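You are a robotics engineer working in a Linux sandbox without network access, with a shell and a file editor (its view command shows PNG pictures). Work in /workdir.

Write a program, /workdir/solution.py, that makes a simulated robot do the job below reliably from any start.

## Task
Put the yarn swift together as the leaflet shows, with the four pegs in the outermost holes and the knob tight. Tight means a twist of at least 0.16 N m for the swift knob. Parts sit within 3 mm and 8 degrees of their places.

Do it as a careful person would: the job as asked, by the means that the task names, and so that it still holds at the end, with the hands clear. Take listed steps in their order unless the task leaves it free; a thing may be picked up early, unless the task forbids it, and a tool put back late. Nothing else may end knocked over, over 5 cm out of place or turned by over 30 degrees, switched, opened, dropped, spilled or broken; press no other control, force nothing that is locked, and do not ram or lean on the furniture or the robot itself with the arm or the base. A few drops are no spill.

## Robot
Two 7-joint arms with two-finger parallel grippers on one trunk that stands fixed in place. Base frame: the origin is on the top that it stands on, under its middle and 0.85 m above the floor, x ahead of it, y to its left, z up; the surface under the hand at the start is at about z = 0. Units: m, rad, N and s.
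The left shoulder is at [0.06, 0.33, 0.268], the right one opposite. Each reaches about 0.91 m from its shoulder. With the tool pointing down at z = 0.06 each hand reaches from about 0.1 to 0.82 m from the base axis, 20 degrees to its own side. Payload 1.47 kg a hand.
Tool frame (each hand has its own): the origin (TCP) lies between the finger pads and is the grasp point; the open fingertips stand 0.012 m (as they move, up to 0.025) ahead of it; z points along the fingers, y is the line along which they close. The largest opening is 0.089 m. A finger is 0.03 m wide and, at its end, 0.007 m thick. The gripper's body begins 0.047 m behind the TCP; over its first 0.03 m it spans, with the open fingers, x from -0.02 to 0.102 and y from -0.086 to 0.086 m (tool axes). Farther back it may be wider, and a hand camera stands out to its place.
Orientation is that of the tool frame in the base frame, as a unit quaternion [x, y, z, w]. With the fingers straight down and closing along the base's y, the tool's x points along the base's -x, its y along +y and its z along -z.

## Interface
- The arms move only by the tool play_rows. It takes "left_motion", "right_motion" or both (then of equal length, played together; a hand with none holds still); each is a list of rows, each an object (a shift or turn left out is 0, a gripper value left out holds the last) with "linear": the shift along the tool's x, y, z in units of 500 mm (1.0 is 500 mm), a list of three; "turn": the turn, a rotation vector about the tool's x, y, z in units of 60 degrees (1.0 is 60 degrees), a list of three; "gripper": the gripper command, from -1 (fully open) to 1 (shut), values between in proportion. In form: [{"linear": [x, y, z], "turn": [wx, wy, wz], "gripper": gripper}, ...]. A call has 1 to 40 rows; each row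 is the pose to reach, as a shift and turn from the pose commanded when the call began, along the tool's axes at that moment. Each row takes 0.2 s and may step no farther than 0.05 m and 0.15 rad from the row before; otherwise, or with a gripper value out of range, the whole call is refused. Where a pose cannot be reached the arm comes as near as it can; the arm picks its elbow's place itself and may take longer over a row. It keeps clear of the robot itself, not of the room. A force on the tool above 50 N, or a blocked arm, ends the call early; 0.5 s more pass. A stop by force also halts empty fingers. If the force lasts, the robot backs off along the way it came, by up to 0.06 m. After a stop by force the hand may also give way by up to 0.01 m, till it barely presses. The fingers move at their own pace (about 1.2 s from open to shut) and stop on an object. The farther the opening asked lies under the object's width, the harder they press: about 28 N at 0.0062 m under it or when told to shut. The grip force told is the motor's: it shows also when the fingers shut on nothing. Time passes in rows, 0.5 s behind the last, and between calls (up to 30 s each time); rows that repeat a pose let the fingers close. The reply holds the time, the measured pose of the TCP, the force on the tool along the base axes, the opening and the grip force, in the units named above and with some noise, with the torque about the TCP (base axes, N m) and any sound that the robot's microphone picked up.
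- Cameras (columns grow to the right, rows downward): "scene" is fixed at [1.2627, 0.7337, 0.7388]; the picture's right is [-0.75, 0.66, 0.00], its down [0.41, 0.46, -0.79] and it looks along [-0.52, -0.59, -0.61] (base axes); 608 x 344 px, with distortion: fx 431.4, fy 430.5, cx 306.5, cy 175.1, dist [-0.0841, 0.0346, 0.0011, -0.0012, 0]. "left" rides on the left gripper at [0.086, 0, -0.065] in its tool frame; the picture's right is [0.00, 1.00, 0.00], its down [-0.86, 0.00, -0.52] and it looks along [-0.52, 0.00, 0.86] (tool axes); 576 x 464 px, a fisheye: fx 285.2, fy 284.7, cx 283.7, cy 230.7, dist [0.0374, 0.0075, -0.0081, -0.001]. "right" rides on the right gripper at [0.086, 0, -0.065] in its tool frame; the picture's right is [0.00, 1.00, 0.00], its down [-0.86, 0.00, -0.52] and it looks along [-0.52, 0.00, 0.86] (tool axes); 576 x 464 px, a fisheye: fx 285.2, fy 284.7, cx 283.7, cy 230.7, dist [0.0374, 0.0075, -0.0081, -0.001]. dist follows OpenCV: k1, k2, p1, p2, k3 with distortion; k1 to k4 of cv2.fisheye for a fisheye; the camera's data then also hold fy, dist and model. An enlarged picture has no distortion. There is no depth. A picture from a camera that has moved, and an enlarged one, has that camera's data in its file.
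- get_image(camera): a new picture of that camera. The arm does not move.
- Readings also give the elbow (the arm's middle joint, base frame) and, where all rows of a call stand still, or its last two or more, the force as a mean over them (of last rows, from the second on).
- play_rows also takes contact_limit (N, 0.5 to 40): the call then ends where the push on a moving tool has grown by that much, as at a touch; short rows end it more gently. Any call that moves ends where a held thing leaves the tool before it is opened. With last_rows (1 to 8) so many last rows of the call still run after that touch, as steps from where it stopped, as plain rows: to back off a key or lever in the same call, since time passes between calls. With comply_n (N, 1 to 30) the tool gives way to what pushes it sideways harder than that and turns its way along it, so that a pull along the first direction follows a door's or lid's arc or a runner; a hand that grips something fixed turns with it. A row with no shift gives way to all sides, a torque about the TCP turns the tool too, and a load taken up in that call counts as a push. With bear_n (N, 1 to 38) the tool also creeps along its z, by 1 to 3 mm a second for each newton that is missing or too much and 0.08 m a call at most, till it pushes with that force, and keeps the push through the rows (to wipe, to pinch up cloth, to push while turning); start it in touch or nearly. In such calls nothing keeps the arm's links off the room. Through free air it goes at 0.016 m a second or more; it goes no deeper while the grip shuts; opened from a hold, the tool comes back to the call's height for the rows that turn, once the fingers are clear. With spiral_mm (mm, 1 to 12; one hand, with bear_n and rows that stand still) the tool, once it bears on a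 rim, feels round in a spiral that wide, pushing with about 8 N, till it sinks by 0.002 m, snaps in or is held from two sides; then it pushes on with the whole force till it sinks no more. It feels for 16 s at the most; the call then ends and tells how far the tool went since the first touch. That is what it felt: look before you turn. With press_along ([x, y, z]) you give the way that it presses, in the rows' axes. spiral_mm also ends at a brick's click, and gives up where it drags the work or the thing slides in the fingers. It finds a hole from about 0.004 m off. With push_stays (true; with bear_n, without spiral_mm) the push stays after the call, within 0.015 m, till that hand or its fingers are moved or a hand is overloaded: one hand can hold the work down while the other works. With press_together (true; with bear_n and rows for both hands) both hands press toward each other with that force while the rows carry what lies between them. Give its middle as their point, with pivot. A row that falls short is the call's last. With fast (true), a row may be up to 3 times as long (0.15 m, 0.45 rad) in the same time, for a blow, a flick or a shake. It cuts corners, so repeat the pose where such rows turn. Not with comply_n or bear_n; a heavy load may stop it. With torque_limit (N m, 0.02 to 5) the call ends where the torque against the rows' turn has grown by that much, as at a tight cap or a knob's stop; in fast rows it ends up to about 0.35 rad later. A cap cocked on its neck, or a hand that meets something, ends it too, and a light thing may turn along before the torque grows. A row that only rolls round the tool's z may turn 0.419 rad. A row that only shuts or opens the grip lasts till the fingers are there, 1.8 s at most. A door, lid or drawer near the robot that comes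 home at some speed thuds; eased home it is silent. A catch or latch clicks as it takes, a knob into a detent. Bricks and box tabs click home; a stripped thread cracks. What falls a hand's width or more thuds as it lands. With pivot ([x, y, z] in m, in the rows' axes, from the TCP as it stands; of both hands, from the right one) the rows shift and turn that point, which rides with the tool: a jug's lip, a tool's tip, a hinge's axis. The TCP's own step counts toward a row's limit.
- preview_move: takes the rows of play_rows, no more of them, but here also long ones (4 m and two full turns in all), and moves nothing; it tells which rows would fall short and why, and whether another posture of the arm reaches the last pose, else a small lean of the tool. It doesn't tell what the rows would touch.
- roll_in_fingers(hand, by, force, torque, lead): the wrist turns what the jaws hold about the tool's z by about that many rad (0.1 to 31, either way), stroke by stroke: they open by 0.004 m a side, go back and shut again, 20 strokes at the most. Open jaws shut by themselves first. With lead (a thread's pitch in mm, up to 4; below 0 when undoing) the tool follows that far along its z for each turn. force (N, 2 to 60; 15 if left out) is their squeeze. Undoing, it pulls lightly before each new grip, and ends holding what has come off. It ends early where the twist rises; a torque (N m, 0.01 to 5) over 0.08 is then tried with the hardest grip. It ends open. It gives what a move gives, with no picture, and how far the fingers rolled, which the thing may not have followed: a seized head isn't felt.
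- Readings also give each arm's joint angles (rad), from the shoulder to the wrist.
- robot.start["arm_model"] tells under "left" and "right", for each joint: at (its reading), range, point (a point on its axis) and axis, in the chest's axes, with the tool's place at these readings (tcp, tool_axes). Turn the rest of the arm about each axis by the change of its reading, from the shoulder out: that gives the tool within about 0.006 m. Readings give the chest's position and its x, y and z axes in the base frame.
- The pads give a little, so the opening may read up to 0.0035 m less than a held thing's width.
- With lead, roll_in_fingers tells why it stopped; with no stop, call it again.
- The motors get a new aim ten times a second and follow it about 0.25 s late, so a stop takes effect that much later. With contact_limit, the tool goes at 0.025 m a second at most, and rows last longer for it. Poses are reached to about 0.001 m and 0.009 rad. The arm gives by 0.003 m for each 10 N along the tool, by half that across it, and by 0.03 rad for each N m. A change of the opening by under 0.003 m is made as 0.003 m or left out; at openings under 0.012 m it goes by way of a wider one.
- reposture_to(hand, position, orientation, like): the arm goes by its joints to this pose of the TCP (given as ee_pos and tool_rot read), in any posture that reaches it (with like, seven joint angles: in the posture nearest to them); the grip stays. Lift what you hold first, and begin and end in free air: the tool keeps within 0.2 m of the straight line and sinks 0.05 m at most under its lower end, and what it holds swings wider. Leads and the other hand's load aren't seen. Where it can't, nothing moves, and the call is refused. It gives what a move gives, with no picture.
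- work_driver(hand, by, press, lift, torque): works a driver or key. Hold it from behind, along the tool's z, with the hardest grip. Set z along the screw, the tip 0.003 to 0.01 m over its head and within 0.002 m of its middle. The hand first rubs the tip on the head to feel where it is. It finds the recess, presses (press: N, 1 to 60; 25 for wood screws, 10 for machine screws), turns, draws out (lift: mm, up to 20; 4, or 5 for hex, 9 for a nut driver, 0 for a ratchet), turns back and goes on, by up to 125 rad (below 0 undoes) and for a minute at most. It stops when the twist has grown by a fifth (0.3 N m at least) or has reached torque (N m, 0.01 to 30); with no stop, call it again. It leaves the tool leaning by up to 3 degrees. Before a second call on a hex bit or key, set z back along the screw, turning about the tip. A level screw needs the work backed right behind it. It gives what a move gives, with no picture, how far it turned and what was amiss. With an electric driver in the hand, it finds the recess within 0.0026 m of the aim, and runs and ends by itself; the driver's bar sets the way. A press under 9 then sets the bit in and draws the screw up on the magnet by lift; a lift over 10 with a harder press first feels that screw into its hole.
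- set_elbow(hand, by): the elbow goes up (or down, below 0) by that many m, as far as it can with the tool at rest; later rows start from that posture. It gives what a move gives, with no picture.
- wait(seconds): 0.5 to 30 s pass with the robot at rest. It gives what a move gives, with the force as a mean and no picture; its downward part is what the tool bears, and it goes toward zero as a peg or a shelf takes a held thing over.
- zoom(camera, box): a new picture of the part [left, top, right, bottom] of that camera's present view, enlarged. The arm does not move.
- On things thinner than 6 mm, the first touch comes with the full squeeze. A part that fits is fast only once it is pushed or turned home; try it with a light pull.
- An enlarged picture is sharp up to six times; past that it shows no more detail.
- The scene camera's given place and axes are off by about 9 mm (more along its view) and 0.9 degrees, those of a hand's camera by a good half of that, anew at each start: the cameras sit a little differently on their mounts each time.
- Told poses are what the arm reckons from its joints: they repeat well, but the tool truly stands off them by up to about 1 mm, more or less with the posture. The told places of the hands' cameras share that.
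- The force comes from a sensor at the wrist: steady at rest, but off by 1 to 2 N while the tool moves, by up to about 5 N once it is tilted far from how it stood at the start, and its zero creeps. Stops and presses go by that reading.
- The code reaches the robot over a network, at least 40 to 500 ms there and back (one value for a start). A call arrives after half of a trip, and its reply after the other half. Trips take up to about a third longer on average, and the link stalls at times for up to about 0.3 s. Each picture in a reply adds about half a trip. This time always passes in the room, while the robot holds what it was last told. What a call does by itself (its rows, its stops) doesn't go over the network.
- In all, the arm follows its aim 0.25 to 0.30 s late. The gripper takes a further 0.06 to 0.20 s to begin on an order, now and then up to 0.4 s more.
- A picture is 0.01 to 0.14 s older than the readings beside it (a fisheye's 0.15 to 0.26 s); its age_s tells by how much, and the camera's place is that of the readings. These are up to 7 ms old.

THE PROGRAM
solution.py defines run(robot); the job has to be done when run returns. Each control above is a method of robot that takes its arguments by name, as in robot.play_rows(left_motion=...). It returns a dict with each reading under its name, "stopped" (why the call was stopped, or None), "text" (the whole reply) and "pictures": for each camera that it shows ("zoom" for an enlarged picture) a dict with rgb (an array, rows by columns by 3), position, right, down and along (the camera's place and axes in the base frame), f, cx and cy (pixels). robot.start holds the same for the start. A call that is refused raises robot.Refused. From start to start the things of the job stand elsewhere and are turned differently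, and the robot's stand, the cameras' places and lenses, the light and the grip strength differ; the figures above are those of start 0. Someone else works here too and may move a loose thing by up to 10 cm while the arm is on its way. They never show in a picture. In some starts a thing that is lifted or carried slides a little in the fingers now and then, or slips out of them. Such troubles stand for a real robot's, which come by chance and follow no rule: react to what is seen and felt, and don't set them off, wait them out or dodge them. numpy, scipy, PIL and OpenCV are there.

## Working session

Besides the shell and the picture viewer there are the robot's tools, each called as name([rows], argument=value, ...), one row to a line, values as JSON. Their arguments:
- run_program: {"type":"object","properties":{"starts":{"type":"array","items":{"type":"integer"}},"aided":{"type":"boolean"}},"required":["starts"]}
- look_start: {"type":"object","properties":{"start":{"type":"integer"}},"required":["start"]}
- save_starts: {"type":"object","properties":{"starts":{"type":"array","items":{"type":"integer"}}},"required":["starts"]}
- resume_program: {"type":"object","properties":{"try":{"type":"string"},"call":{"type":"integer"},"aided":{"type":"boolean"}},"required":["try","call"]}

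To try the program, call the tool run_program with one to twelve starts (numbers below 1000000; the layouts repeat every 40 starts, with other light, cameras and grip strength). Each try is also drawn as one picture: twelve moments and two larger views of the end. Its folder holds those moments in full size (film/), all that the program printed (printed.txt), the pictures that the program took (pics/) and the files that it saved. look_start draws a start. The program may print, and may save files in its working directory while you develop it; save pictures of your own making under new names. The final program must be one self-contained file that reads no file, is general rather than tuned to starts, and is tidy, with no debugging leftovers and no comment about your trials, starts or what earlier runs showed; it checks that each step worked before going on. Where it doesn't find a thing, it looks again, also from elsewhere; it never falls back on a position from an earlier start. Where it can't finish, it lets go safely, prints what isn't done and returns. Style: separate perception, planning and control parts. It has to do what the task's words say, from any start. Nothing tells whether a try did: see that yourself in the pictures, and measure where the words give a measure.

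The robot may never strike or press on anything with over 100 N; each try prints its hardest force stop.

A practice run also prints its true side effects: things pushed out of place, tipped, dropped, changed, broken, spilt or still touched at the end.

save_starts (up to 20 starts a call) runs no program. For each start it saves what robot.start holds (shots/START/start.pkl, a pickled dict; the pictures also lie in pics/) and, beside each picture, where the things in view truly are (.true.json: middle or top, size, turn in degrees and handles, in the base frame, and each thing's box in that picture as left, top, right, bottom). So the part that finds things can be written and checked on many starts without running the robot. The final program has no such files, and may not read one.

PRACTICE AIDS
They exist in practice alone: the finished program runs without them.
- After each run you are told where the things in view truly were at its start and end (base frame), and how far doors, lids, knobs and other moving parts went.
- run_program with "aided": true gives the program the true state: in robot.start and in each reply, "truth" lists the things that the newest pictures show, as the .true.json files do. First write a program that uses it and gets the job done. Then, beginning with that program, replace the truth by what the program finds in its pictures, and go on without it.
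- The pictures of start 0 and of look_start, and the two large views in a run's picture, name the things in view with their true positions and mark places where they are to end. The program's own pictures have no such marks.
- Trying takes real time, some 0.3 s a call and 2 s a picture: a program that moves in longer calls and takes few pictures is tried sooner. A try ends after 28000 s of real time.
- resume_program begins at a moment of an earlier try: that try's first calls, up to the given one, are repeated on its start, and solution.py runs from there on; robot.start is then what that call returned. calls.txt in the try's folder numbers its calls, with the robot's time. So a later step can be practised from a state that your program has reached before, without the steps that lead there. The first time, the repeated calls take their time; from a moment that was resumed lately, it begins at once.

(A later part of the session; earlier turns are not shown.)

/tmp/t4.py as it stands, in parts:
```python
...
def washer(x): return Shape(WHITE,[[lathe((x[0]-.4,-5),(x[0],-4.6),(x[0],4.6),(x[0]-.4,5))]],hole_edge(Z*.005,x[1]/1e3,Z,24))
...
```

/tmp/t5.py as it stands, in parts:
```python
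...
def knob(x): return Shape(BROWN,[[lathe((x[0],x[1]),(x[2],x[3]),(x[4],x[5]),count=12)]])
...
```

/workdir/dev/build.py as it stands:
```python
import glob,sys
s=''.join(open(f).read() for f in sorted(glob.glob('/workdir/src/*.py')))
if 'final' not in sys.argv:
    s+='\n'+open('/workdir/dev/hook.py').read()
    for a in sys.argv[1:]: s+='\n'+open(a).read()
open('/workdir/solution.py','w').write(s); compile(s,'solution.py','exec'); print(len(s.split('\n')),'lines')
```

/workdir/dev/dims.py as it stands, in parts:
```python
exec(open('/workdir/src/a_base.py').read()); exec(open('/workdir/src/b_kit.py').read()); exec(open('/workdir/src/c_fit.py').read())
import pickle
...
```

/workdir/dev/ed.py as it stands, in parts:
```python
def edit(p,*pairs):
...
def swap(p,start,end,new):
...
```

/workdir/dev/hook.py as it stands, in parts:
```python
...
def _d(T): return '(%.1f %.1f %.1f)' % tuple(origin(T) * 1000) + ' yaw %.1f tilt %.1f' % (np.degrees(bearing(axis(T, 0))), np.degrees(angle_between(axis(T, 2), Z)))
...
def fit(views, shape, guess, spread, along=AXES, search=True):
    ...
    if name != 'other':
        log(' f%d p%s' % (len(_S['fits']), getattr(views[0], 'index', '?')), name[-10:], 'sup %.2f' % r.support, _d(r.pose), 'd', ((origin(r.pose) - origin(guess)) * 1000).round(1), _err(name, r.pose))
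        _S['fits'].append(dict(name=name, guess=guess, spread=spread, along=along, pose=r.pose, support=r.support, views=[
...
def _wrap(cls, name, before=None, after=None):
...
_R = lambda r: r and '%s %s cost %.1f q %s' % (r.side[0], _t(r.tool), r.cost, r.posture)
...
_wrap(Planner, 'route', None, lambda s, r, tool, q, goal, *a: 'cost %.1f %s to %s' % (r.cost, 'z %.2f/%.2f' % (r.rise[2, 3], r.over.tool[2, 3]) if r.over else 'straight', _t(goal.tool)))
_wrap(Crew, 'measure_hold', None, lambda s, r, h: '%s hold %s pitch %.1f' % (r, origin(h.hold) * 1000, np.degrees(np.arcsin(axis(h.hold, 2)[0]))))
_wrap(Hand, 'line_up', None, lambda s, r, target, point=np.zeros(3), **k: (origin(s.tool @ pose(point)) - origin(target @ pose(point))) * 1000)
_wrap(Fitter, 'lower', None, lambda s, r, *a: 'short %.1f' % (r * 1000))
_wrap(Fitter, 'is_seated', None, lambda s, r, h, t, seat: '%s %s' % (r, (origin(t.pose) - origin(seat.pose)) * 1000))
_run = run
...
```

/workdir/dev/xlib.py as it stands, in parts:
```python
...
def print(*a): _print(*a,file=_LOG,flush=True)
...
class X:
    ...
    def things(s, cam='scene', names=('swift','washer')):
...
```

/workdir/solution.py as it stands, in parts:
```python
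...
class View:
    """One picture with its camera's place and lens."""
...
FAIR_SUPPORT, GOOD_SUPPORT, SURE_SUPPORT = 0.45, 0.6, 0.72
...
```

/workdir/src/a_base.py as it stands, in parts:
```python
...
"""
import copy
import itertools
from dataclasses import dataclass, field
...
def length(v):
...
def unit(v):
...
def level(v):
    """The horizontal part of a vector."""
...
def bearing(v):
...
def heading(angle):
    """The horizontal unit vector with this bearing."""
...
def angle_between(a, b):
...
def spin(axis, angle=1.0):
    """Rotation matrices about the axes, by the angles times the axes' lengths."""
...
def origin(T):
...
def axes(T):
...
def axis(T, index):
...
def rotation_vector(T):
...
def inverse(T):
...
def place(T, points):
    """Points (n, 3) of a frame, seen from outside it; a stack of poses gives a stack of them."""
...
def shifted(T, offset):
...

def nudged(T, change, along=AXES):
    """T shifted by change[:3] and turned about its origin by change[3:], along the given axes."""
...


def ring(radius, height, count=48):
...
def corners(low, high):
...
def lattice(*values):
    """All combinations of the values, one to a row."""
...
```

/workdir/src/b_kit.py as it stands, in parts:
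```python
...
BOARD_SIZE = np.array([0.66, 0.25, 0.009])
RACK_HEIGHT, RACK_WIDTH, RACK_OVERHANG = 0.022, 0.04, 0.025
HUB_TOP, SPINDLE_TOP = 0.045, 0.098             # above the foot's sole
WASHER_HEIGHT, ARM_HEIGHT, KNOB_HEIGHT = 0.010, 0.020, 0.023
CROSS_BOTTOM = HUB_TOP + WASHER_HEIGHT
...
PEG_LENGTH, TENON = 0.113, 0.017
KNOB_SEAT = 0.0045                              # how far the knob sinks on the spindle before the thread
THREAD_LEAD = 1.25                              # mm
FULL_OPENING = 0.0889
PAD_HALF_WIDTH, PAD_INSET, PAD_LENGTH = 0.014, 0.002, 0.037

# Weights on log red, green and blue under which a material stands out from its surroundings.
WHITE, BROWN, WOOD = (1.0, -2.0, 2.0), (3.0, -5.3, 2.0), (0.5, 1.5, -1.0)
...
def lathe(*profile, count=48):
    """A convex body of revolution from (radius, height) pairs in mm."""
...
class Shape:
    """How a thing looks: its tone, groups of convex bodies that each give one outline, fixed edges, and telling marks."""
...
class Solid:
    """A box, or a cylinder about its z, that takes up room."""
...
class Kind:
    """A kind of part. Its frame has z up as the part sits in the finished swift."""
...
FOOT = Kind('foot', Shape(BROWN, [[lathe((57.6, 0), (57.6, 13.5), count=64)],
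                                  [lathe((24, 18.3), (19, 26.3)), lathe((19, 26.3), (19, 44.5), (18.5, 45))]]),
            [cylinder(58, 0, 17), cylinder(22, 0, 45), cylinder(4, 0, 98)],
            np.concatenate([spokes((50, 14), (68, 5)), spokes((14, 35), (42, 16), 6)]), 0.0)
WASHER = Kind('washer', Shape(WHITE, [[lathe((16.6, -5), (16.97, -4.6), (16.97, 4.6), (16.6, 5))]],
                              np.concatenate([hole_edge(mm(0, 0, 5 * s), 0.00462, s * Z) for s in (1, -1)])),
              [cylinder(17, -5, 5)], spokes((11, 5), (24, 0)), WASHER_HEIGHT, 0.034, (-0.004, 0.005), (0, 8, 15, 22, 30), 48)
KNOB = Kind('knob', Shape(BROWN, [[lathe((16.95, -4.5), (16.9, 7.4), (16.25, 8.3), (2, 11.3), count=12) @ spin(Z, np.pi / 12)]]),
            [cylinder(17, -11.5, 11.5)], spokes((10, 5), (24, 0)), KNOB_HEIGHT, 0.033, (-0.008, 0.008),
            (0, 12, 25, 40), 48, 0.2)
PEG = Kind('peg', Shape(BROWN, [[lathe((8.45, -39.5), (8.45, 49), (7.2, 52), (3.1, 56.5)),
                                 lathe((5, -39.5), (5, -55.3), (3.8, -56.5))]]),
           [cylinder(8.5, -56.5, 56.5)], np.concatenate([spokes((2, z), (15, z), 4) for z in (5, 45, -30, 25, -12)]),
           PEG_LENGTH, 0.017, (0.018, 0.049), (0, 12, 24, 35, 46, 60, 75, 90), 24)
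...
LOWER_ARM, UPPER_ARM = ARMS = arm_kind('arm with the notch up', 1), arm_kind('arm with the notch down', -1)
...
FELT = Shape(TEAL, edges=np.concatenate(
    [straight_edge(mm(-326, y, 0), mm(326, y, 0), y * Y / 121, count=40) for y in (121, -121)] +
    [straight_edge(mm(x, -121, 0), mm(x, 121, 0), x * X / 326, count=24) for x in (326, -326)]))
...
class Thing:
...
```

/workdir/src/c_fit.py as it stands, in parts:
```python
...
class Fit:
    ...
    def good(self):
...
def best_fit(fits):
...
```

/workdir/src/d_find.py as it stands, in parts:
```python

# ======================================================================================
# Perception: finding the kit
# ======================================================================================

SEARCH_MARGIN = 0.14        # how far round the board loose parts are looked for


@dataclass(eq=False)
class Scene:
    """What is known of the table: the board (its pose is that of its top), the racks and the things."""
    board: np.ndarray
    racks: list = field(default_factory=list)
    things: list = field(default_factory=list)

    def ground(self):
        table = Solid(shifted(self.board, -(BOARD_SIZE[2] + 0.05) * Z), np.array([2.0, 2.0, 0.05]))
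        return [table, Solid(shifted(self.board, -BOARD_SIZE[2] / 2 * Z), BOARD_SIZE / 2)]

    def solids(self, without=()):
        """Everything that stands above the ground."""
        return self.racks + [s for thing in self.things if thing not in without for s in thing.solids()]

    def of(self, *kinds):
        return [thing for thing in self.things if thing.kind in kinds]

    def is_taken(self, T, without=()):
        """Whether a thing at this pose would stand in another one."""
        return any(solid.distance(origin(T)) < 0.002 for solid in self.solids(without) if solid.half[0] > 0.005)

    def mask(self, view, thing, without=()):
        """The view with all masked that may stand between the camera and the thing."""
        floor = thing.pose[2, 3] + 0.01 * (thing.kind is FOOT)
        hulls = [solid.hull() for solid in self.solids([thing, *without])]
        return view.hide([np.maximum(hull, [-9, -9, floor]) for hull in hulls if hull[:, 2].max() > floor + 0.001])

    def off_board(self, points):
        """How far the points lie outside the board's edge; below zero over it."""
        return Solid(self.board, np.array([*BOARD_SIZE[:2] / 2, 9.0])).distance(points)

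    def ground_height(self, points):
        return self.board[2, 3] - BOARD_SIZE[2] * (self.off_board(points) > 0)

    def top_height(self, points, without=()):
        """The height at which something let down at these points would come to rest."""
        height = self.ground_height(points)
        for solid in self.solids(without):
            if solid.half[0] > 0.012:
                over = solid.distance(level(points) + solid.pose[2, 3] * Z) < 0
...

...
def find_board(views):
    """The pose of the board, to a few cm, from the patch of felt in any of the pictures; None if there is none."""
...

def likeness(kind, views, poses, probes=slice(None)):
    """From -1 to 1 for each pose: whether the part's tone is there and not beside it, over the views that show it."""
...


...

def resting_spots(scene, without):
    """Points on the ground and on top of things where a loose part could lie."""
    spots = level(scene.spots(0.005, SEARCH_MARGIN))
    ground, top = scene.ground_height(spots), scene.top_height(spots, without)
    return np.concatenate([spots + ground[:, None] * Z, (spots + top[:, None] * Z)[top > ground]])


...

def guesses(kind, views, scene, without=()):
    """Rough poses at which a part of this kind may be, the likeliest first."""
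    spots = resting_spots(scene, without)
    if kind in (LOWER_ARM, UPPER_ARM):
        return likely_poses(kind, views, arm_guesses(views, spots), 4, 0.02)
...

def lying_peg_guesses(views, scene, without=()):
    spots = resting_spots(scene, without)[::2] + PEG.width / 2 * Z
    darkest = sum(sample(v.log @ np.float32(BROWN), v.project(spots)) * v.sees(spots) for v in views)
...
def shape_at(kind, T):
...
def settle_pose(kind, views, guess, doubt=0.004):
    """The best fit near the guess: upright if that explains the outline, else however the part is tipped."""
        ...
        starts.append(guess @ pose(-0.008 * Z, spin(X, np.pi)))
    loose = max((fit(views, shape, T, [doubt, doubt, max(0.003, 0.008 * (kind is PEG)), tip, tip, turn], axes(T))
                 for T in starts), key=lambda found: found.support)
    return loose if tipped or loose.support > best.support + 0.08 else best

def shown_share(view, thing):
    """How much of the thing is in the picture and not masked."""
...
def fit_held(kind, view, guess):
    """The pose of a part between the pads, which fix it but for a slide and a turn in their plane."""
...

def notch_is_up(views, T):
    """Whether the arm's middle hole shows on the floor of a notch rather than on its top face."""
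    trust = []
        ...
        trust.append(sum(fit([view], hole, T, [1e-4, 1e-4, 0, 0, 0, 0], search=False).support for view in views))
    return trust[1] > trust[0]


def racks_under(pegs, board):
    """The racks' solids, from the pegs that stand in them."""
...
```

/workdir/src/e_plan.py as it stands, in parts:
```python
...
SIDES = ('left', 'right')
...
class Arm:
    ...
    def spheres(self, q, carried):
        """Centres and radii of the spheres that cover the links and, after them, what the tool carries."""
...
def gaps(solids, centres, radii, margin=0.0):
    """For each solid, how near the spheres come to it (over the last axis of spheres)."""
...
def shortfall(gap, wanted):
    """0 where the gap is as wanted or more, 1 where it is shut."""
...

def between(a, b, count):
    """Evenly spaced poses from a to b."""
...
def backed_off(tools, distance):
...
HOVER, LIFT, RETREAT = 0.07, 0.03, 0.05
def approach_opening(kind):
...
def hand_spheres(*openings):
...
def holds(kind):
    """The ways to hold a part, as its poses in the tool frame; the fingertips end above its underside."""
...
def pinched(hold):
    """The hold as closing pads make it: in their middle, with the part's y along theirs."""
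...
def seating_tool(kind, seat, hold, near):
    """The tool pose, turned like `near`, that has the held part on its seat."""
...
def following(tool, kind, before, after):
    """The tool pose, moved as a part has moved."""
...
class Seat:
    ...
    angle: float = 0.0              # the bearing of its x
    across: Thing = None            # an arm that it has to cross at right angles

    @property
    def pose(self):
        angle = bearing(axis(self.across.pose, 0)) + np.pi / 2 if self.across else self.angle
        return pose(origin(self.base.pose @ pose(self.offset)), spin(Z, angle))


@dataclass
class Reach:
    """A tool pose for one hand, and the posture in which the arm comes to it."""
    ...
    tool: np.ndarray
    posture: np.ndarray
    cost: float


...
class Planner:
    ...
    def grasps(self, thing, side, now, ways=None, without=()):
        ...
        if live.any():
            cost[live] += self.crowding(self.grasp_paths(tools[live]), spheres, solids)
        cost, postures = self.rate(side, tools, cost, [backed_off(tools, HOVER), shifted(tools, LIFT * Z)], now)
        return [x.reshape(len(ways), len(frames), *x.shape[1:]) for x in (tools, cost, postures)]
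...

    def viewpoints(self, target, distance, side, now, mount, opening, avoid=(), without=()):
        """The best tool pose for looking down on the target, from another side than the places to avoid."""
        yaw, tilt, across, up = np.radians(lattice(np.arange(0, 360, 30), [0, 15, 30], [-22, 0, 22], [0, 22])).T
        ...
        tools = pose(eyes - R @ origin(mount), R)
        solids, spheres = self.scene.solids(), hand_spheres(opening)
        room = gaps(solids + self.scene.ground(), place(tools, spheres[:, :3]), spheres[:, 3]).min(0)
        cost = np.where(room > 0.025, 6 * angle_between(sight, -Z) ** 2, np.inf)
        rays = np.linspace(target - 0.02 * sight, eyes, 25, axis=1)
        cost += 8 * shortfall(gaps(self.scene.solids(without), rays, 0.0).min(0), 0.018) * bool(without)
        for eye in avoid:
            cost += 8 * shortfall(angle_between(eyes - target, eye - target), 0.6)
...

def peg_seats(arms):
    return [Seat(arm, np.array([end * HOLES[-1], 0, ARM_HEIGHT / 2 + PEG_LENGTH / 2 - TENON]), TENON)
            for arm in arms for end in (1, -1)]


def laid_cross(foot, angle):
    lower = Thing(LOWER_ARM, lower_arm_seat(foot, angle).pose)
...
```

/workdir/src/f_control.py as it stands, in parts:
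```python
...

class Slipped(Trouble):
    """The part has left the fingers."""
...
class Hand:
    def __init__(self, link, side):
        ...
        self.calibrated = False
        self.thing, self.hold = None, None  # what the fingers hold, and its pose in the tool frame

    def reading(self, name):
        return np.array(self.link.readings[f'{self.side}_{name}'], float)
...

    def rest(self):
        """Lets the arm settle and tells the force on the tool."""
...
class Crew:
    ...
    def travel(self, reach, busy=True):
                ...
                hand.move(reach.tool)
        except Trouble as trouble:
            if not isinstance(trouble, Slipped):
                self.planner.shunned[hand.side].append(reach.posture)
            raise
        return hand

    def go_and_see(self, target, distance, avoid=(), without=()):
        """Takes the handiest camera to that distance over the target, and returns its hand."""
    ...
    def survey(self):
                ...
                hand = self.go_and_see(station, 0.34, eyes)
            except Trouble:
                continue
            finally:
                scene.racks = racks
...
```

```bash
cd /workdir && cp -r src /tmp/src_v1 && cat > /tmp/e2.py <<'EOF'
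exec(open('/workdir/dev/ed.py').read())
edit('src/a_base.py',('import copy\n','import contextlib\nimport copy\n'))
edit('src/b_kit.py',
 ("""WASHER = Kind('washer', Shape(WHITE, [[lathe((16.6, -5), (16.97, -4.6), (16.97, 4.6), (16.6, 5))]],
                              np.concatenate(""","""WASHER = Kind('washer', Shape(WHITE, [[lathe((16.6, -5), (16.97, -4.6), (16.97, 4.6), (16.6, 5))]],
                              marks=np.concatenate("""),
 ("PAD_HALF_WIDTH, PAD_INSET, PAD_LENGTH = 0.014, 0.002, 0.037\n","PAD_HALF_WIDTH, PAD_INSET, PAD_LENGTH = 0.014, 0.002, 0.037\nEYE = np.array([0.086, 0.0, -0.065])            # the hand's camera, in the tool frame\n"))
edit('src/d_find.py',
 ("    things: list = field(default_factory=list)\n","    things: list = field(default_factory=list)\n    fitted: list = field(default_factory=list)      # those of the things that sit on the swift\n"),
 ('''    def is_taken(self, T, without=()):''','''    def cross(self):
        """The fitted things that turn together on the spindle."""
        return [thing for thing in self.fitted if thing.kind in (*ARMS, PEG)]

    def is_taken(self, T):'''),
 ("for solid in self.solids(without) if solid.half[0] > 0.005)","for solid in self.solids() if solid.half[0] > 0.005)"),
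 ("def top_height(self, points, without=()):","def top_height(self, points):"),
 ("        for solid in self.solids(without):\n            if solid.half[0] > 0.012","        for solid in self.solids():\n            if solid.half[0] > 0.012"),
 ("def resting_spots(scene, without):","def resting_spots(scene):"),
 ("scene.top_height(spots, without)","scene.top_height(spots)"),
 ("def guesses(kind, views, scene, without=()):","def guesses(kind, views, scene):"),
 ("    spots = resting_spots(scene, without)\n    if kind in (LOWER_ARM, UPPER_ARM):","    spots = resting_spots(scene)\n    if kind in ARMS:"),
 ("def lying_peg_guesses(views, scene, without=()):\n    spots = resting_spots(scene, without)","def lying_peg_guesses(views, scene):\n    spots = resting_spots(scene)"),
 ("""    loose = max((fit(views, shape, T, [doubt, doubt, max(0.003, 0.008 * (kind is PEG)), tip, tip, turn], axes(T))
                 for T in starts), key=lambda found: found.support)
""","""    spread = [doubt, doubt, 0.008 if kind is PEG else 0.003, tip, tip, turn]
    loose = best_fit(fit(views, shape, T, spread, axes(T)) for T in starts)
"""),
 ('''def notch_is_up(views, T):
    """Whether the arm's middle hole shows on the floor of a notch rather than on its top face."""''','''def fit_turned(view, arm):
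    """The pose of an arm that may have turned on the spindle."""
    fits = []
    for angle, doubt in ((0, 0.02), (0, 0.2), (0.35, 0.2), (-0.35, 0.2), (0.7, 0.15), (-0.7, 0.15)):
        guess = arm.pose @ pose(R=spin(Z, angle))
        fits.append(fit([view], arm.kind.shape, guess, [0.0015, 0.0015, 0.001, 0.002, 0.005, doubt], axes(guess)))
        if fits[-1].support > SURE_SUPPORT:
            break
    return best_fit(fits)


def fit_seated(view, thing, depth):
    """The pose of a part that was let go over its seat, and may have stuck up to that much higher."""
    aside, up, tip = {PEG: (0.001, 0.002, 0.02), KNOB: (0.0007, 0.003, 0.03), WASHER: (0.0007, 0.004, 0.02)}.get(
        thing.kind, (0.001, 0.004, 0.01))
    spread = [aside, aside, up, tip, tip, 2 * thing.kind.turn_doubt]
    fits = [fit([view], shape_at(thing.kind, thing.pose), shifted(thing.pose, height * Z), spread, axes(thing.pose))
            for height in np.arange(0, depth + 0.003, 0.009)]
    return fits[0] if fits[0].support > best_fit(fits).support - 0.05 else best_fit(fits)


def notch_evidence(views, T):
    """How much better the arm's middle hole shows on the floor of a notch than on its top face, from -1 to 1."""'''),
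 ("    return trust[1] > trust[0]\n","    return trust[1] - trust[0]\n"),
)
edit('src/e_plan.py',
 ("    across: Thing = None            # an arm that it has to cross at right angles\n","    across: Thing = None            # an arm that it has to cross at right angles\n    slack: float = 0.004            # by how much it may stop above that and still sink home by itself\n"),
 ('''def between(a, b, count):''','''def blocked_sight(solids, eyes, target):
    """For each eye, from 0 to 1 or more: how much the solids are in its way to the target."""
    rays = np.linspace(target + 0.02 * unit(eyes - target), eyes, 25, axis=1)
    return shortfall(gaps(solids, rays, 0.0).min(0), 0.018)


def between(a, b, count):'''),
 ("""            cost[live] += self.crowding(self.grasp_paths(tools[live]), spheres, solids)
""","""            eyes = origin(backed_off(tools[live], HOVER) @ pose(EYE))
            cost[live] += self.crowding(self.grasp_paths(tools[live]), spheres, solids)
            cost[live] += 3 * blocked_sight(solids, eyes, origin(thing.pose)) ** 2
"""),
 ("""    def viewpoints(self, target, distance, side, now, mount, opening, avoid=(), without=()):
        \"\"\"The best tool pose for looking down on the target, from another side than the places to avoid.\"\"\"""",
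  """    def viewpoint(self, target, distance, side, now, mount, avoid=(), subject=None):
        \"\"\"The best tool pose for looking down on the target, from another side than the places to avoid.\"\"\""""),
 ("self.scene.solids(), hand_spheres(opening)","self.scene.solids(), hand_spheres(FULL_OPENING)"),
 ("""        rays = np.linspace(target - 0.02 * sight, eyes, 25, axis=1)
        cost += 8 * shortfall(gaps(self.scene.solids(without), rays, 0.0).min(0), 0.018) * bool(without)
""","""        if subject:
            cost += 8 * blocked_sight(self.scene.solids([subject, *self.scene.of(FOOT)]), eyes, target)
"""),
 ("TENON]), TENON)\n","TENON]), TENON,\n                 slack=0.007)\n"),
 ('''def peg_seats(arms):''','''def knob_seat(foot):
    return spindle_seat(foot, KNOB, SPINDLE_TOP - KNOB_SEAT, short=0.0, slack=0.003)


def peg_seats(arms):'''),
 ('''def laid_cross(foot, angle):''','''def round_about(tool, rings):
    """Tool poses on level rings round this one; each ring is a radius and a count."""
    across = spin(Z, bearing(axis(tool, 1)) + np.pi / 2)
    return [shifted(tool, across @ spot) for radius, count in rings for spot in ring(radius, 0.0, count)]


def turned_about(tool, point, angles):
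    """The tool pose, turned by each of the angles about the upright through the point."""
    return [pose(point, spin(Z, angle)) @ shifted(tool, -point) for angle in angles]


def laid_cross(foot, angle):'''),
)
edit('src/f_control.py',
 ("class Slipped(Trouble):","class Slipped(Exception):"),
 ("        self.thing, self.hold = None, None  # what the fingers hold, and its pose in the tool frame\n",
  "        self.thing, self.hold = None, None  # what the fingers hold, and its pose in the tool frame\n        self.source = None                  # that thing's pose before, how far it was lifted, and in which posture\n"),
 ("""        except Trouble as trouble:
            if not isinstance(trouble, Slipped):
                self.planner.shunned[hand.side].append(reach.posture)
            raise""","""        except Trouble:
            self.planner.shunned[hand.side].append(reach.posture)
            raise"""))
swap('src/f_control.py','    def go_and_see(',None,'''    def go_and_see(self, target, distance, avoid=(), subject=None, sides=SIDES):
        """Takes the handiest camera to that distance over the target, and returns its hand."""
        options = [self.planner.viewpoint(target, distance, hand.side, hand.joints, hand.mount, avoid, subject)
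                   for hand in self.hands.values() if hand.side in sides and not hand.thing]
        bias = self.bias()
        hand = self.travel(min(filter(None, options), key=lambda reach: reach.cost + bias[reach.side], default=None))
        if hand.opening < FULL_OPENING - 0.002:
            hand.grip(FULL_OPENING)
        hand.rest()
        if not hand.calibrated:
            hand.calibrate()
        return hand

    def watch(self, hand, thing, points=None):
        """An enlarged view of the thing, or of these points of it, with all masked that may hide it."""
        return self.scene.mask(hand.look(thing.hull() if points is None else points), thing)

    def measure(self, hand, thing, spread, points=None):
        """Fits a thing that has moved by about the spread, in its own axes, and keeps the pose if it is good."""
        view = self.watch(hand, thing, points)
        found = fit([view], shape_at(thing.kind, thing.pose), thing.pose, spread, axes(thing.pose))
        if found.good:
            thing.pose = found.pose
        return found

    def measure_hold(self, hand):
        thing = hand.thing
        found = fit_held(thing.kind, hand.look(hand.near(thing)), thing.pose)
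        if found.good:
            thing.pose, hand.hold = found.pose, inverse(hand.tool) @ found.pose

    def measure_cross(self, hand, arm):
        """Finds how an arm on the spindle has turned, and with it the rest of the cross; False if it is not seen."""
        cross = self.scene.cross()
        found = fit_turned(self.scene.mask(hand.look(), arm, [thing for thing in cross if thing.kind in ARMS]), arm)
        if found.support > FAIR_SUPPORT:
            change = found.pose @ inverse(arm.pose)
            for thing in cross:
                thing.pose = change @ thing.pose
        return found.support > FAIR_SUPPORT

    def check_swift(self):
        """Looks anew from above at where the foot stands, and at how the cross has turned on it."""
        foot, = self.scene.of(FOOT)
        before = origin(foot.pose)
        hand = self.go_and_see(before, 0.34)
        if self.measure(hand, foot, [0.003, 0.003, 0.0007, 0, 0, 0]).support < FAIR_SUPPORT:
            hand = self.search(foot)
        for thing in self.scene.fitted:
            thing.pose = shifted(thing.pose, level(origin(foot.pose) - before))
        if self.scene.cross():
            self.measure_cross(hand, self.scene.cross()[0])

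    def spot(self, hand, overview, kind, rough):
        """Yields the things of this kind that the scene does not have yet: guessed in the overview, proved enlarged."""
        for guess in rough:
            if self.scene.is_taken(guess):
                continue
            thing = Thing(kind, guess)
            around = origin(guess) + (thing.hull() - origin(guess)) * (1.8 if kind in (WASHER, KNOB) else 1.15)
            view = self.scene.mask(copy.deepcopy(overview) if kind in ARMS else hand.look(around), thing)
            found = settle_pose(kind, [view], guess, 0.008 if kind is PEG else 0.005)
            thing.pose = found.pose
            if found.support > SURE_SUPPORT and shown_share(view, thing) > 0.5 and not self.scene.is_taken(thing.pose):
                yield thing

    def find_the_board(self):
        """Sets the board's rough pose from the first pictures, or else from looks round the table."""
        views = [View(self.link.robot.start['pictures']['scene'])] + [hand.look() for hand in self.hands.values()]
        for angle in np.radians([0, -40, 40, -75, 75]):
            board = find_board(views)
            if board is not None:
                self.scene.board = board
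                return
            with contextlib.suppress(Trouble):
                views.append(self.go_and_see(0.5 * heading(angle), 0.5).look())
        raise Impossible('the board with the kit was not found')

    def stations(self, near):
        """Points over the board and then round it to look down on, those near the given point first."""
        over, around = (place(self.scene.board, lattice(along, across, [0.0]))
                        for along, across in (([0.0, -0.2, 0.2], [0.0]), ([0.0, -0.33, 0.33], [-0.17, 0.17])))
        return [point for group in (over, around) for point in group[np.argsort(length(group - near))]]

    def tour(self, stations, distance):
        """Yields a hand and its view from over each station that one can reach."""
        eyes = []
        for station in stations:
            try:
                hand = self.go_and_see(station, distance, eyes)
            except Trouble:
                continue
            eyes.append(origin(hand.tool @ hand.mount))
            yield hand, hand.look()

    def survey(self):
        """Finds the whole kit."""
        self.find_the_board()
        scene, notches = self.scene, {}
        wanted = {FOOT: 1, PEG: 4, LOWER_ARM: 2, WASHER: 2, KNOB: 1}
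        scene.racks = [unseen_room(scene.board)]
        for hand, overview in self.tour(self.stations(origin(scene.board)), 0.34):
            if not scene.things:
                scene.board = fit_board(overview, scene.board)
            for kind in wanted:
                scene.racks = racks_under(scene.of(PEG), scene.board)
                rough = guesses(kind, [overview], scene) if wanted[kind] else []
                for thing in itertools.islice(self.spot(hand, overview, kind, rough), wanted[kind]):
                    if kind in ARMS:
                        notches[thing] = notch_evidence([hand.look(place(thing.pose, ring(0.03, 0.0)))], thing.pose)
                    scene.things.append(thing)
                    wanted[kind] -= 1
            if not any(wanted.values()):
                min(notches, key=notches.get).kind = UPPER_ARM
                return
            scene.racks = [unseen_room(scene.board)]
        raise Impossible('not found: ' + ', '.join(kind.name for kind in wanted if wanted[kind]))

    def search(self, thing):
        """Finds a thing that is not where it was, from over its last place first; returns the hand that sees it."""
        last = level(origin(thing.pose))
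        self.scene.things.remove(thing)
        for hand, overview in self.tour([last, *self.stations(last)], 0.32):
            rough = guesses(thing.kind, [overview], self.scene)
            if thing.kind is PEG:
                rough += lying_peg_guesses([overview], self.scene)
            for found in self.spot(hand, overview, thing.kind, rough):
                thing.pose = found.pose
                self.scene.things.append(thing)
                return hand
        raise Impossible(f'the {thing.kind.name} was lost')
''')
edit('src/d_find.py',('''def likeness(kind''','''def fit_board(view, rough):
    """The board's pose, by the edges of its felt in a near view."""
    guess = find_board([view])
    return fit([view], FELT, rough if guess is None else guess, [0.02, 0.02, 0, 0, 0, 0.04]).pose


def unseen_room(board):
    """The room over the board in which parts may stand that have not been found yet."""
    return Solid(board, np.array([*BOARD_SIZE[:2] / 2, RACK_HEIGHT + PEG_LENGTH]))


def likeness(kind'''))
open('/workdir/src/g_job.py','w').write('''

# ======================================================================================
# Control: taking, fitting and tightening
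# ======================================================================================

TIGHT = 0.25                # N m; well over the 0.16 that is asked for
ATTEMPTS = 8


class Fitter:
    """The single steps of the job, each with its checks."""

    def __init__(self, crew):
        self.crew, self.scene, self.planner = crew, crew.scene, crew.planner

    def hover(self, thing, choose):
        """Takes an open hand to just short of the grasp that choose() gives; returns it and the grasp as seen there."""
        kind, searched = thing.kind, False
        for _ in range(5):
            reach = choose()
            if reach is None:
                raise Trouble(f'no hand can get at the {kind.name}')
            if not self.crew.hands[reach.side].calibrated:
                self.crew.go_and_see(origin(thing.pose), 0.3, sides=[reach.side])
            hand = self.crew.travel(Reach(reach.side, backed_off(reach.tool, HOVER), reach.posture))
            hand.grip(approach_opening(kind))
            hand.rest()
            before, found = thing.pose, settle_pose(kind, [self.crew.watch(hand, thing)], thing.pose, 0.003)
            if found.good:
                thing.pose = found.pose
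            elif not searched or found.support < 0.3 and not found.hidden:
                self.crew.search(thing)
                searched = True
                continue
            grasp = following(reach.tool, kind, before, thing.pose)
            change = inverse(reach.tool) @ grasp
            if length(origin(change)) < 0.005 and length(rotation_vector(change)) < 0.08:
                return hand, self.planner.clear_of_ground(thing, grasp[None])[0]
        raise Trouble(f'the {kind.name} was not seen well enough to take it')

    def approach(self, thing, choose):
        """Brings open fingers round the thing and returns that hand."""
        kind, doubted = thing.kind, np.full(3, np.inf)
        for _ in range(3):
            hand, grasp = self.hover(thing, choose)
            hand.line_up(backed_off(grasp, 0.055 if kind is PEG else 0.035), tolerance=0.0006)
            hand.slide(grasp, 0.002, contact_limit=6)
            if length(origin(hand.tool) - origin(grasp)) > 0.003:
                self.planner.shunned[hand.side].append(hand.joints)
            else:
                spread = [0.001, 0.001, 0.001, 0.01, 0.01, min(kind.turn_doubt, 0.05)]
                found = self.crew.measure(hand, thing, spread, hand.near(thing))
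                if found.good or found.hidden or length(origin(thing.pose) - doubted) < 0.002:
                    return hand
                doubted = origin(thing.pose)
            hand.move(backed_off(grasp, HOVER))
        raise Trouble(f'the fingers did not get round the {kind.name}')

    def take(self, thing, seat):
        """Picks the thing up so that it can be brought to its seat, and returns the hand that holds it."""
        hand = self.approach(thing, lambda: self.planner.pick(thing, seat, self.crew.joints(), self.crew.bias()))
        hand.grip(0.0)
        if abs(hand.opening - thing.kind.width) > 0.003:
            hand.grip(approach_opening(thing.kind))
            hand.move(backed_off(hand.tool, HOVER))
            raise Trouble(f'the fingers did not close on the {thing.kind.name}')
        lift = LIFT + self.scene.threaded(thing)
        hand.thing, hand.hold = thing, pinched(inverse(hand.tool) @ thing.pose)
        hand.source = hand.tool @ hand.hold, lift, hand.joints
        hand.move(shifted(hand.tool, lift * Z), 0.01)
        hand.rest()
        self.crew.measure_hold(hand)
        return hand

    def sight(self, hand, seat, side_first):
        """Measures the hold and the seat from one place over it; returns the tool pose that seats the part, or None."""
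        thing, kind = hand.thing, hand.thing.kind
        reach = self.planner.put(thing, seat, hand.side, hand.joints, hand.hold)
        if reach is None:
            raise Trouble(f'the {kind.name} cannot be brought to its place as it is held')
        aside = side_first * (0.07 if kind in ARMS else 0.024 if kind is PEG else 0.0) * axis(reach.tool, 1)
        offsets = np.array([(seat.depth + rise) * Z + way * aside for rise in (0.014, 0.035) for way in (1, -1)])
        self.crew.travel(self.planner.beside(reach, shifted(reach.tool, offsets), hand.spheres(), [thing]))
        hand.rest()
        self.crew.measure_hold(hand)
        return seating_tool(kind, seat, hand.hold, hand.tool) if self.measure_seat(hand, seat) else None

    def measure_seat(self, hand, seat):
        """Brings the place of the seat up to date; False if it is not there."""
        crew, base = self.crew, seat.base
        if base.kind is FOOT:
            found = crew.measure(hand, base, [0.002, 0.002, 0.001, 0, 0, 0])
            there = found.support > FAIR_SUPPORT or found.hidden
            return there and (not seat.across or crew.measure_cross(hand, seat.across))
        if base.kind in ARMS:
            if not crew.measure_cross(hand, base):
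                return False
            end = corners([0.13, -0.025, 0.01], [0.21, 0.025, 0.01]) * [np.sign(seat.offset[0]), 1, 1]
            crew.measure(hand, base, [0.001, 0.001, 0.001, 0.002, 0.005, 0.005], place(base.pose, end))
        return True

    def lower(self, hand, height, limit):
        """Goes down till the tool is at that height or bears on something, and tells how far short it is."""
        step, before = limit / 6000, np.inf
        while height + 0.001 < hand.tool[2, 3] < before - 0.0007:
            before = hand.tool[2, 3]
            hand.slide(shifted(hand.tool, -min(before - height, 40 * step) * Z), step, contact_limit=limit)
        return hand.tool[2, 3] - height

    def feel_in(self, hand, seat, seated, rings):
        """Lowers the held part to its seat, trying round each place where it catches; True once it can be let go."""
        kind = hand.thing.kind
        tip = origin(hand.hold @ pose(-kind.height / 2 * Z))
        hand.move(at_height(seated, hand.tool[2, 3]))
        caught, tries = seat.depth, [seated, *round_about(seated, rings)]
        while tries:
            trial = tries.pop(0)
            hand.line_up(shifted(trial, (caught + 0.004) * Z), tip)
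            hand.rest()
            short = self.lower(hand, trial[2, 3] + seat.short, 3.0 if kind is PEG else 7.0) + seat.short
            if short < seat.short + seat.slack:
                return True
            if short < caught - 0.006:
                caught, tries = short, round_about(trial, [(0.0008, 6)])
                if seat.across:
                    tries += turned_about(trial, origin(seat.pose), [0.02, -0.02, 0.045, -0.045])
            hand.move(at_height(hand.tool, trial[2, 3] + caught + 0.004), 0.005)
        hand.move(at_height(hand.tool, seated[2, 3] + seat.depth + 0.008), 0.005)
        return False

    def put(self, hand, seat):
        """Sets the held part on its seat, lets go and draws back."""
        thing = hand.thing
        for side_first, rings in ((1, [(0.0016, 2)]), (-1, [(0.0016, 6)]), (1, [(0.0016, 6), (0.003, 10)])):
            seated = self.sight(hand, seat, side_first)
            if seated is not None and self.feel_in(hand, seat, seated, rings):
                hand.release()
                thing.pose = pose(origin(seat.pose), axes(seated @ hand.hold))
                hand.draw_back()
                return
        raise Trouble(f'the {thing.kind.name} did not go in')

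    def put_back(self, hand):
        """Sets the held part down where it was taken, or else on what lies under it."""
        source, lift, posture = hand.source
        tool = source @ inverse(hand.hold)
        with contextlib.suppress(Trouble):
            self.crew.travel(Reach(hand.side, shifted(tool, lift * Z), posture))
            hand.line_up(shifted(tool, lift * Z))
        self.lower(hand, tool[2, 3], 5.0)
        hand.release()
        hand.draw_back()

    def find_on_seat(self, hand, thing, seat):
        """Looks for the thing on and over its seat, and keeps its pose if it is there."""
        hull = thing.hull()
        found = fit_seated(self.crew.watch(hand, thing, np.concatenate([hull, hull + seat.depth * Z])), thing, seat.depth)
        if found.good:
            thing.pose = found.pose
        return found.good

    def take_stock(self, thing, seat):
        """Finds a loose thing anew after a step has failed."""
        if length(level(origin(thing.pose) - origin(seat.pose))) < 0.02:
            thing.pose = seat.pose
            if self.find_on_seat(self.crew.go_and_see(origin(thing.pose), 0.2, subject=thing), thing, seat):
                return
        self.crew.search(thing)

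    def install(self, thing, seat):
        """Brings the thing to its seat, starting over where a step fails."""
        for attempt in range(ATTEMPTS):
            try:
                hand = self.crew.holder(thing)
                if hand and attempt % 2 == 0:
                    self.put_back(hand)
                    self.crew.check_swift()
                elif attempt and not hand:
                    self.take_stock(thing, seat)
                    if seat.bears(thing):
                        return
                hand = self.crew.holder(thing) or self.take(thing, seat)
                self.put(hand, seat)
                if self.find_on_seat(hand, thing, seat) and seat.bears(thing):
                    return
            except (Trouble, Slipped) as trouble:
                print(f'Trying again: {trouble}.')
        raise Impossible(f'the {thing.kind.name} could not be put in its place')

    def screw_down(self, knob):
        """Turns the knob till the twist is reached; True if it then sits on the washer, else it is eased off again."""
        foot, = self.scene.of(FOOT)
        home = foot.pose[2, 3] + CROSS_BOTTOM + ARM_HEIGHT + WASHER_HEIGHT + KNOB_HEIGHT / 2
        hand = self.approach(knob, lambda: self.planner.screwing_grasp(knob, self.crew.joints(), self.crew.bias()))
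        hold, tight = inverse(hand.tool) @ knob.pose, False
        for _ in range(6):
            tight = 'torque asked' in (hand.roll(31, TIGHT) or '')
            hand.rest()
            knob.pose = pose(origin(hand.tool @ hold))
            self.crew.measure(hand, knob, [0.0015, 0.0015, 0.0015, 0, 0, 0.2])
            if tight:
                break
            hand.move(pose(origin(knob.pose), spin(Z, bearing(axis(hand.tool, 1)) - np.pi / 2)) @ inverse(holds(KNOB)[0]))
        down = knob.pose[2, 3] < home + 0.004
        if tight and not down:
            hand.roll(-7, 2 * TIGHT)
            hand.grip(approach_opening(KNOB))
        hand.draw_back()
        return tight and down

    def tighten(self, knob):
        for _ in range(3):
            try:
                if self.screw_down(knob):
                    return
            except Trouble as trouble:
                print(f'Trying again: {trouble}.')
        raise Impossible('the knob did not get tight')


# ======================================================================================
# The job
# ======================================================================================

class Job:
    def __init__(self, robot):
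        self.crew = Crew(robot)
        self.fitter = Fitter(self.crew)
        self.scene, self.planner = self.crew.scene, self.crew.planner
        self.left_to_do = ['lower washer', 'lower arm', 'upper arm', 'upper washer', 'knob'] + 4 * ['peg']

    def step(self, thing, seat):
        self.fitter.install(thing, seat)
        self.scene.fitted.append(thing)
        if thing.kind is KNOB:
            self.fitter.tighten(thing)
        self.left_to_do.pop(0)

    def clear_the_way(self, foot, angle, things):
        """Moves those of the things to a free place that the cross would cover."""
        for thing in things:
            loose = [other for other in self.scene.things if other.kind not in ARMS]
            ahead = self.planner.supposing(loose + laid_cross(foot, angle))
            costs = [planner.best_grasps(thing, self.crew.joints(), self.crew.bias(), 1)[1].min(initial=np.inf)
                     for planner in (ahead, self.planner)]
            if costs[0] > costs[1] + 6:
                side = self.crew.working
                seat = spare_seat(ahead, thing, side, self.crew.hands[side].joints, self.scene.of(*ARMS))
                if seat:
                    self.fitter.install(thing, seat)

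    def fit_pegs(self, arms):
        """Fills the far holes first, so that no peg stands in the arm's way to the next one."""
        shoulder = self.planner.arms[self.crew.working].shoulder
        pegs, seats = (sorted(group, key=lambda item: -length(origin(item.pose) - shoulder))
                       for group in (self.scene.of(PEG), peg_seats(arms)))
        while pegs:
            joints, bias = self.crew.joints(), self.crew.bias()
            doable = ((peg, seat) for seat in seats for peg in pegs if self.planner.pick(peg, seat, joints, bias))
            peg, seat = next(doable, (pegs[0], seats[0]))
            self.step(peg, seat)
            pegs.remove(peg)
            seats.remove(seat)

    def do(self):
        crew, scene = self.crew, self.scene
        for hand in crew.hands.values():
            hand.calibrate()
        crew.survey()
        (foot,), (knob,), (lower,), (upper,) = (scene.of(kind) for kind in (FOOT, KNOB, *ARMS))
        first, second = sorted(scene.of(WASHER), key=lambda washer: length(origin(washer.pose) - origin(foot.pose)))
        self.step(first, spindle_seat(foot, WASHER, HUB_TOP))
        later = [second, knob, *scene.of(PEG)]
        angle = cross_angle(self.planner, foot, [lower, upper], later, crew.joints(), crew.bias())
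        self.clear_the_way(foot, angle, [second, knob])
        self.step(lower, lower_arm_seat(foot, angle))
        self.step(upper, upper_arm_seat(foot, lower))
        self.step(second, spindle_seat(foot, WASHER, CROSS_BOTTOM + ARM_HEIGHT))
        self.step(knob, knob_seat(foot))
        with contextlib.suppress(Trouble):
            crew.check_swift()
        self.fit_pegs([lower, upper])

    def withdraw(self):
        """Leaves the hands empty and clear of the work."""
        for hand in self.crew.hands.values():
            with contextlib.suppress(Trouble, Slipped):
                if hand.thing:
                    self.fitter.put_back(hand)
            with contextlib.suppress(Trouble, Slipped):
                if hand.tool[2, 3] < 0.24:
                    hand.slide(self.planner.raised(hand.side, hand.tool, hand.joints, 0.26)[0])


def run(robot):
    job = Job(robot)
    try:
        job.do()
    except (Impossible, Trouble) as reason:
        print(f'Stopped, since {reason}. Not done: {", ".join(job.left_to_do)}.')
    job.withdraw()
''')
edit('src/a_base.py',('''def nudged(T''','''def at_height(T, height):
    return shifted(T, (height - T[2, 3]) * Z)


def nudged(T'''))
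edit('src/d_find.py',('''    def is_taken(self, T):''','''    def threaded(self, thing):
        """How far the thing's middle lies under the spindle's tip, if it is on the spindle."""
        offset = origin(self.of(FOOT)[0].pose) + SPINDLE_TOP * Z - origin(thing.pose)
        return max(offset[2], 0) * (length(level(offset)) < 0.01)

    def is_taken(self, T):'''))
edit('src/e_plan.py',("@dataclass\nclass Seat:","@dataclass(eq=False)\nclass Seat:"),
 ("""        return pose(origin(self.base.pose @ pose(self.offset)), spin(Z, angle))
""","""        return pose(origin(self.base.pose @ pose(self.offset)), spin(Z, angle))

    def bears(self, thing):
        return length(origin(thing.pose) - origin(self.pose)) < 0.004 and angle_between(axis(thing.pose, 2), Z) < 0.12
"""),("    posture: np.ndarray\n    cost: float\n","    posture: np.ndarray\n    cost: float = 0.0\n"))
edit('src/f_control.py',('''    def rest(self):''','''    def draw_back(self):
        self.move(backed_off(self.tool, RETREAT), 0.01)
        self.rest()

    def roll(self, angle, torque):
        """Turns the knob between the fingers along its thread, and tells why that stopped."""
        lead = float(np.copysign(THREAD_LEAD, angle))
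        return self.act('roll_in_fingers', hand=self.side, by=angle, force=15, torque=torque, lead=lead)

    def rest(self):'''))
edit('dev/hook.py',("'sup %.2f' % r.support,","'sup %.2f' % r.support + ' HIDDEN' * r.hidden,"),
 ("_wrap(Fitter, 'is_seated', None, lambda s, r, h, t, seat: '%s %s' % (r, (origin(t.pose) - origin(seat.pose)) * 1000))","""_wrap(Fitter, 'find_on_seat', None, lambda s, r, h, t, seat: '%s %s %s' % (r, seat.bears(t), (origin(t.pose) - origin(seat.pose)) * 1000))
_wrap(Fitter, 'put_back', lambda s, h: '')
_wrap(Crew, 'check_swift', lambda s: '')
_wrap(Crew, 'survey', None, lambda s, r: '; '.join(t.kind.name[-6:] + _d(t.pose) for t in s.scene.things))
_wrap(Planner, 'sidestep', None, lambda s, r, *a: _R(r))
_wrap(Fitter, 'hover'); _wrap(Fitter, 'take'); _wrap(Fitter, 'put')"""),
 ("lambda s, r, h: '%s hold %s pitch %.1f' % (r, origin","lambda s, r, h: 'hold %s pitch %.1f' % (origin"))
EOF
python3 /tmp/e2.py && python3 dev/build.py && python3 -m pyflakes solution.py 2>&1 | head; python3 /tmp/t7.py 0 3 2>&1 | cut -c1-170
```

```text
2063 lines
python3.13: No module named pyflakes
0 angle 150.0 8.356739521026611
washer   [0.76 0.18] left 11.5 yaw  180 tilt  22 [-0.23  0.73  0.56  1.61 -0.77  0.62  0.73] -> ('yaw -165 tilt  22', '2.3') 1.3s
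notch up [0.75 0.28] left 5.9 yaw  180 tilt   0 [-0.17  0.99  0.48  0.97 -0.42  1.26  0.24] -> ('yaw  150 tilt   0', '1.9') 0.0s
tch down [0.55 0.34] left 5.5 yaw   -0 tilt   0 [-0.95  0.38  0.98  2.11 -0.41  0.86 -2.87] -> ('yaw   60 tilt   0', '2.7') 0.0s
washer   [0.54 0.13] left 5.5 yaw  -15 tilt   0 [-0.31  0.44  0.77  1.99 -0.4   0.87 -2.73] -> ('yaw   63 tilt   0', '2.8') 1.9s
knob     [0.41 0.24] left 3.6 yaw   75 tilt   0 [ 1.61 -0.72 -1.35  2.54 -0.87  1.   -0.93] -> ('yaw  152 tilt   0', '1.3') 1.8s
peg      [0.42 0.19] left 1.4 yaw   -0 tilt   0 [ 1.64 -0.55 -1.16  2.36 -0.57  1.09 -2.31] -> ('yaw   15 tilt   0', '0.4') 1.4s
peg      [0.49 0.19] left 3.5 yaw   60 tilt   0 [ 1.98 -0.25 -1.6   2.16 -0.29  1.   -1.55] -> ('yaw -120 tilt   0', '2.7') 0.9s
peg      [0.81 0.19] left 3.5 yaw  135 tilt  24 [-0.2   0.79  0.47  1.25 -0.08  0.83 -0.66] -> ('yaw  135 tilt  24', '1.0') 0.5s
peg      [0.88 0.19] left 5.0 yaw  150 tilt  46 [-0.18  0.79  0.42  1.49  0.38  0.2  -0.86] -> ('yaw  135 tilt  46', '1.8') 0.3s
3 angle 172.5 12.085700988769531
washer   [ 0.27 -0.15] right 6.9 yaw  158 tilt -15 [ 1.58 -0.62 -1.11  2.71 -0.41  0.94  1.28] -> ('yaw  163 tilt -15', '2.3') 4.8s
notch up [ 0.19 -0.23] right 10.8 yaw  135 tilt  -8 [ 1.65 -0.63 -0.96  2.77  2.64 -0.83 -1.21] -> ('yaw  172 tilt  -8', '2.6') 0.1s
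tch down [ 0.29 -0.42] right 7.4 yaw  135 tilt -15 [ 0.1  -0.37 -0.56  2.68 -0.12  1.03  0.45] -> ('yaw  -98 tilt -15', '3.0') 0.1s
washer   [ 0.58 -0.39] right 5.7 yaw   52 tilt   7 [-0.61  0.55  0.64  1.76 -0.43  1.09  2.45] -> ('yaw  172 tilt -22', '3.3') 3.9s
knob     [ 0.47 -0.29] right 8.6 yaw   82 tilt   0 [-1.47  0.29  1.57  2.41 -0.42  0.77  2.11] -> ('yaw -180 tilt   0', '1.5') 1.2s
peg      [ 0.17 -0.08] right 4.1 yaw -165 tilt -12 [ 1.59 -0.55 -0.54  2.61 -0.12  1.16  0.93] -> ('yaw   75 tilt -12', '2.1') 1.1s
peg      [ 0.22 -0.13] right 4.0 yaw  180 tilt -24 [ 1.46 -0.46 -0.79  2.51 -0.03  1.28  0.79] -> ('yaw -135 tilt -24', '1.4') 1.1s
peg      [ 0.44 -0.35] right 2.6 yaw  135 tilt   0 [ 1.06 -0.51 -1.03  2.42 -0.5   1.06  1.14] -> ('yaw   75 tilt   0', '0.8') 1.1s
peg      [ 0.49 -0.4 ] right 2.1 yaw  120 tilt   0 [-1.78  0.53  1.76  2.23 -0.59  1.1   1.35] -> ('yaw -150 tilt   0', '1.2') 1.2s
```

```bash
cd /workdir && python3 dev/build.py
```

```text
2063 lines
```

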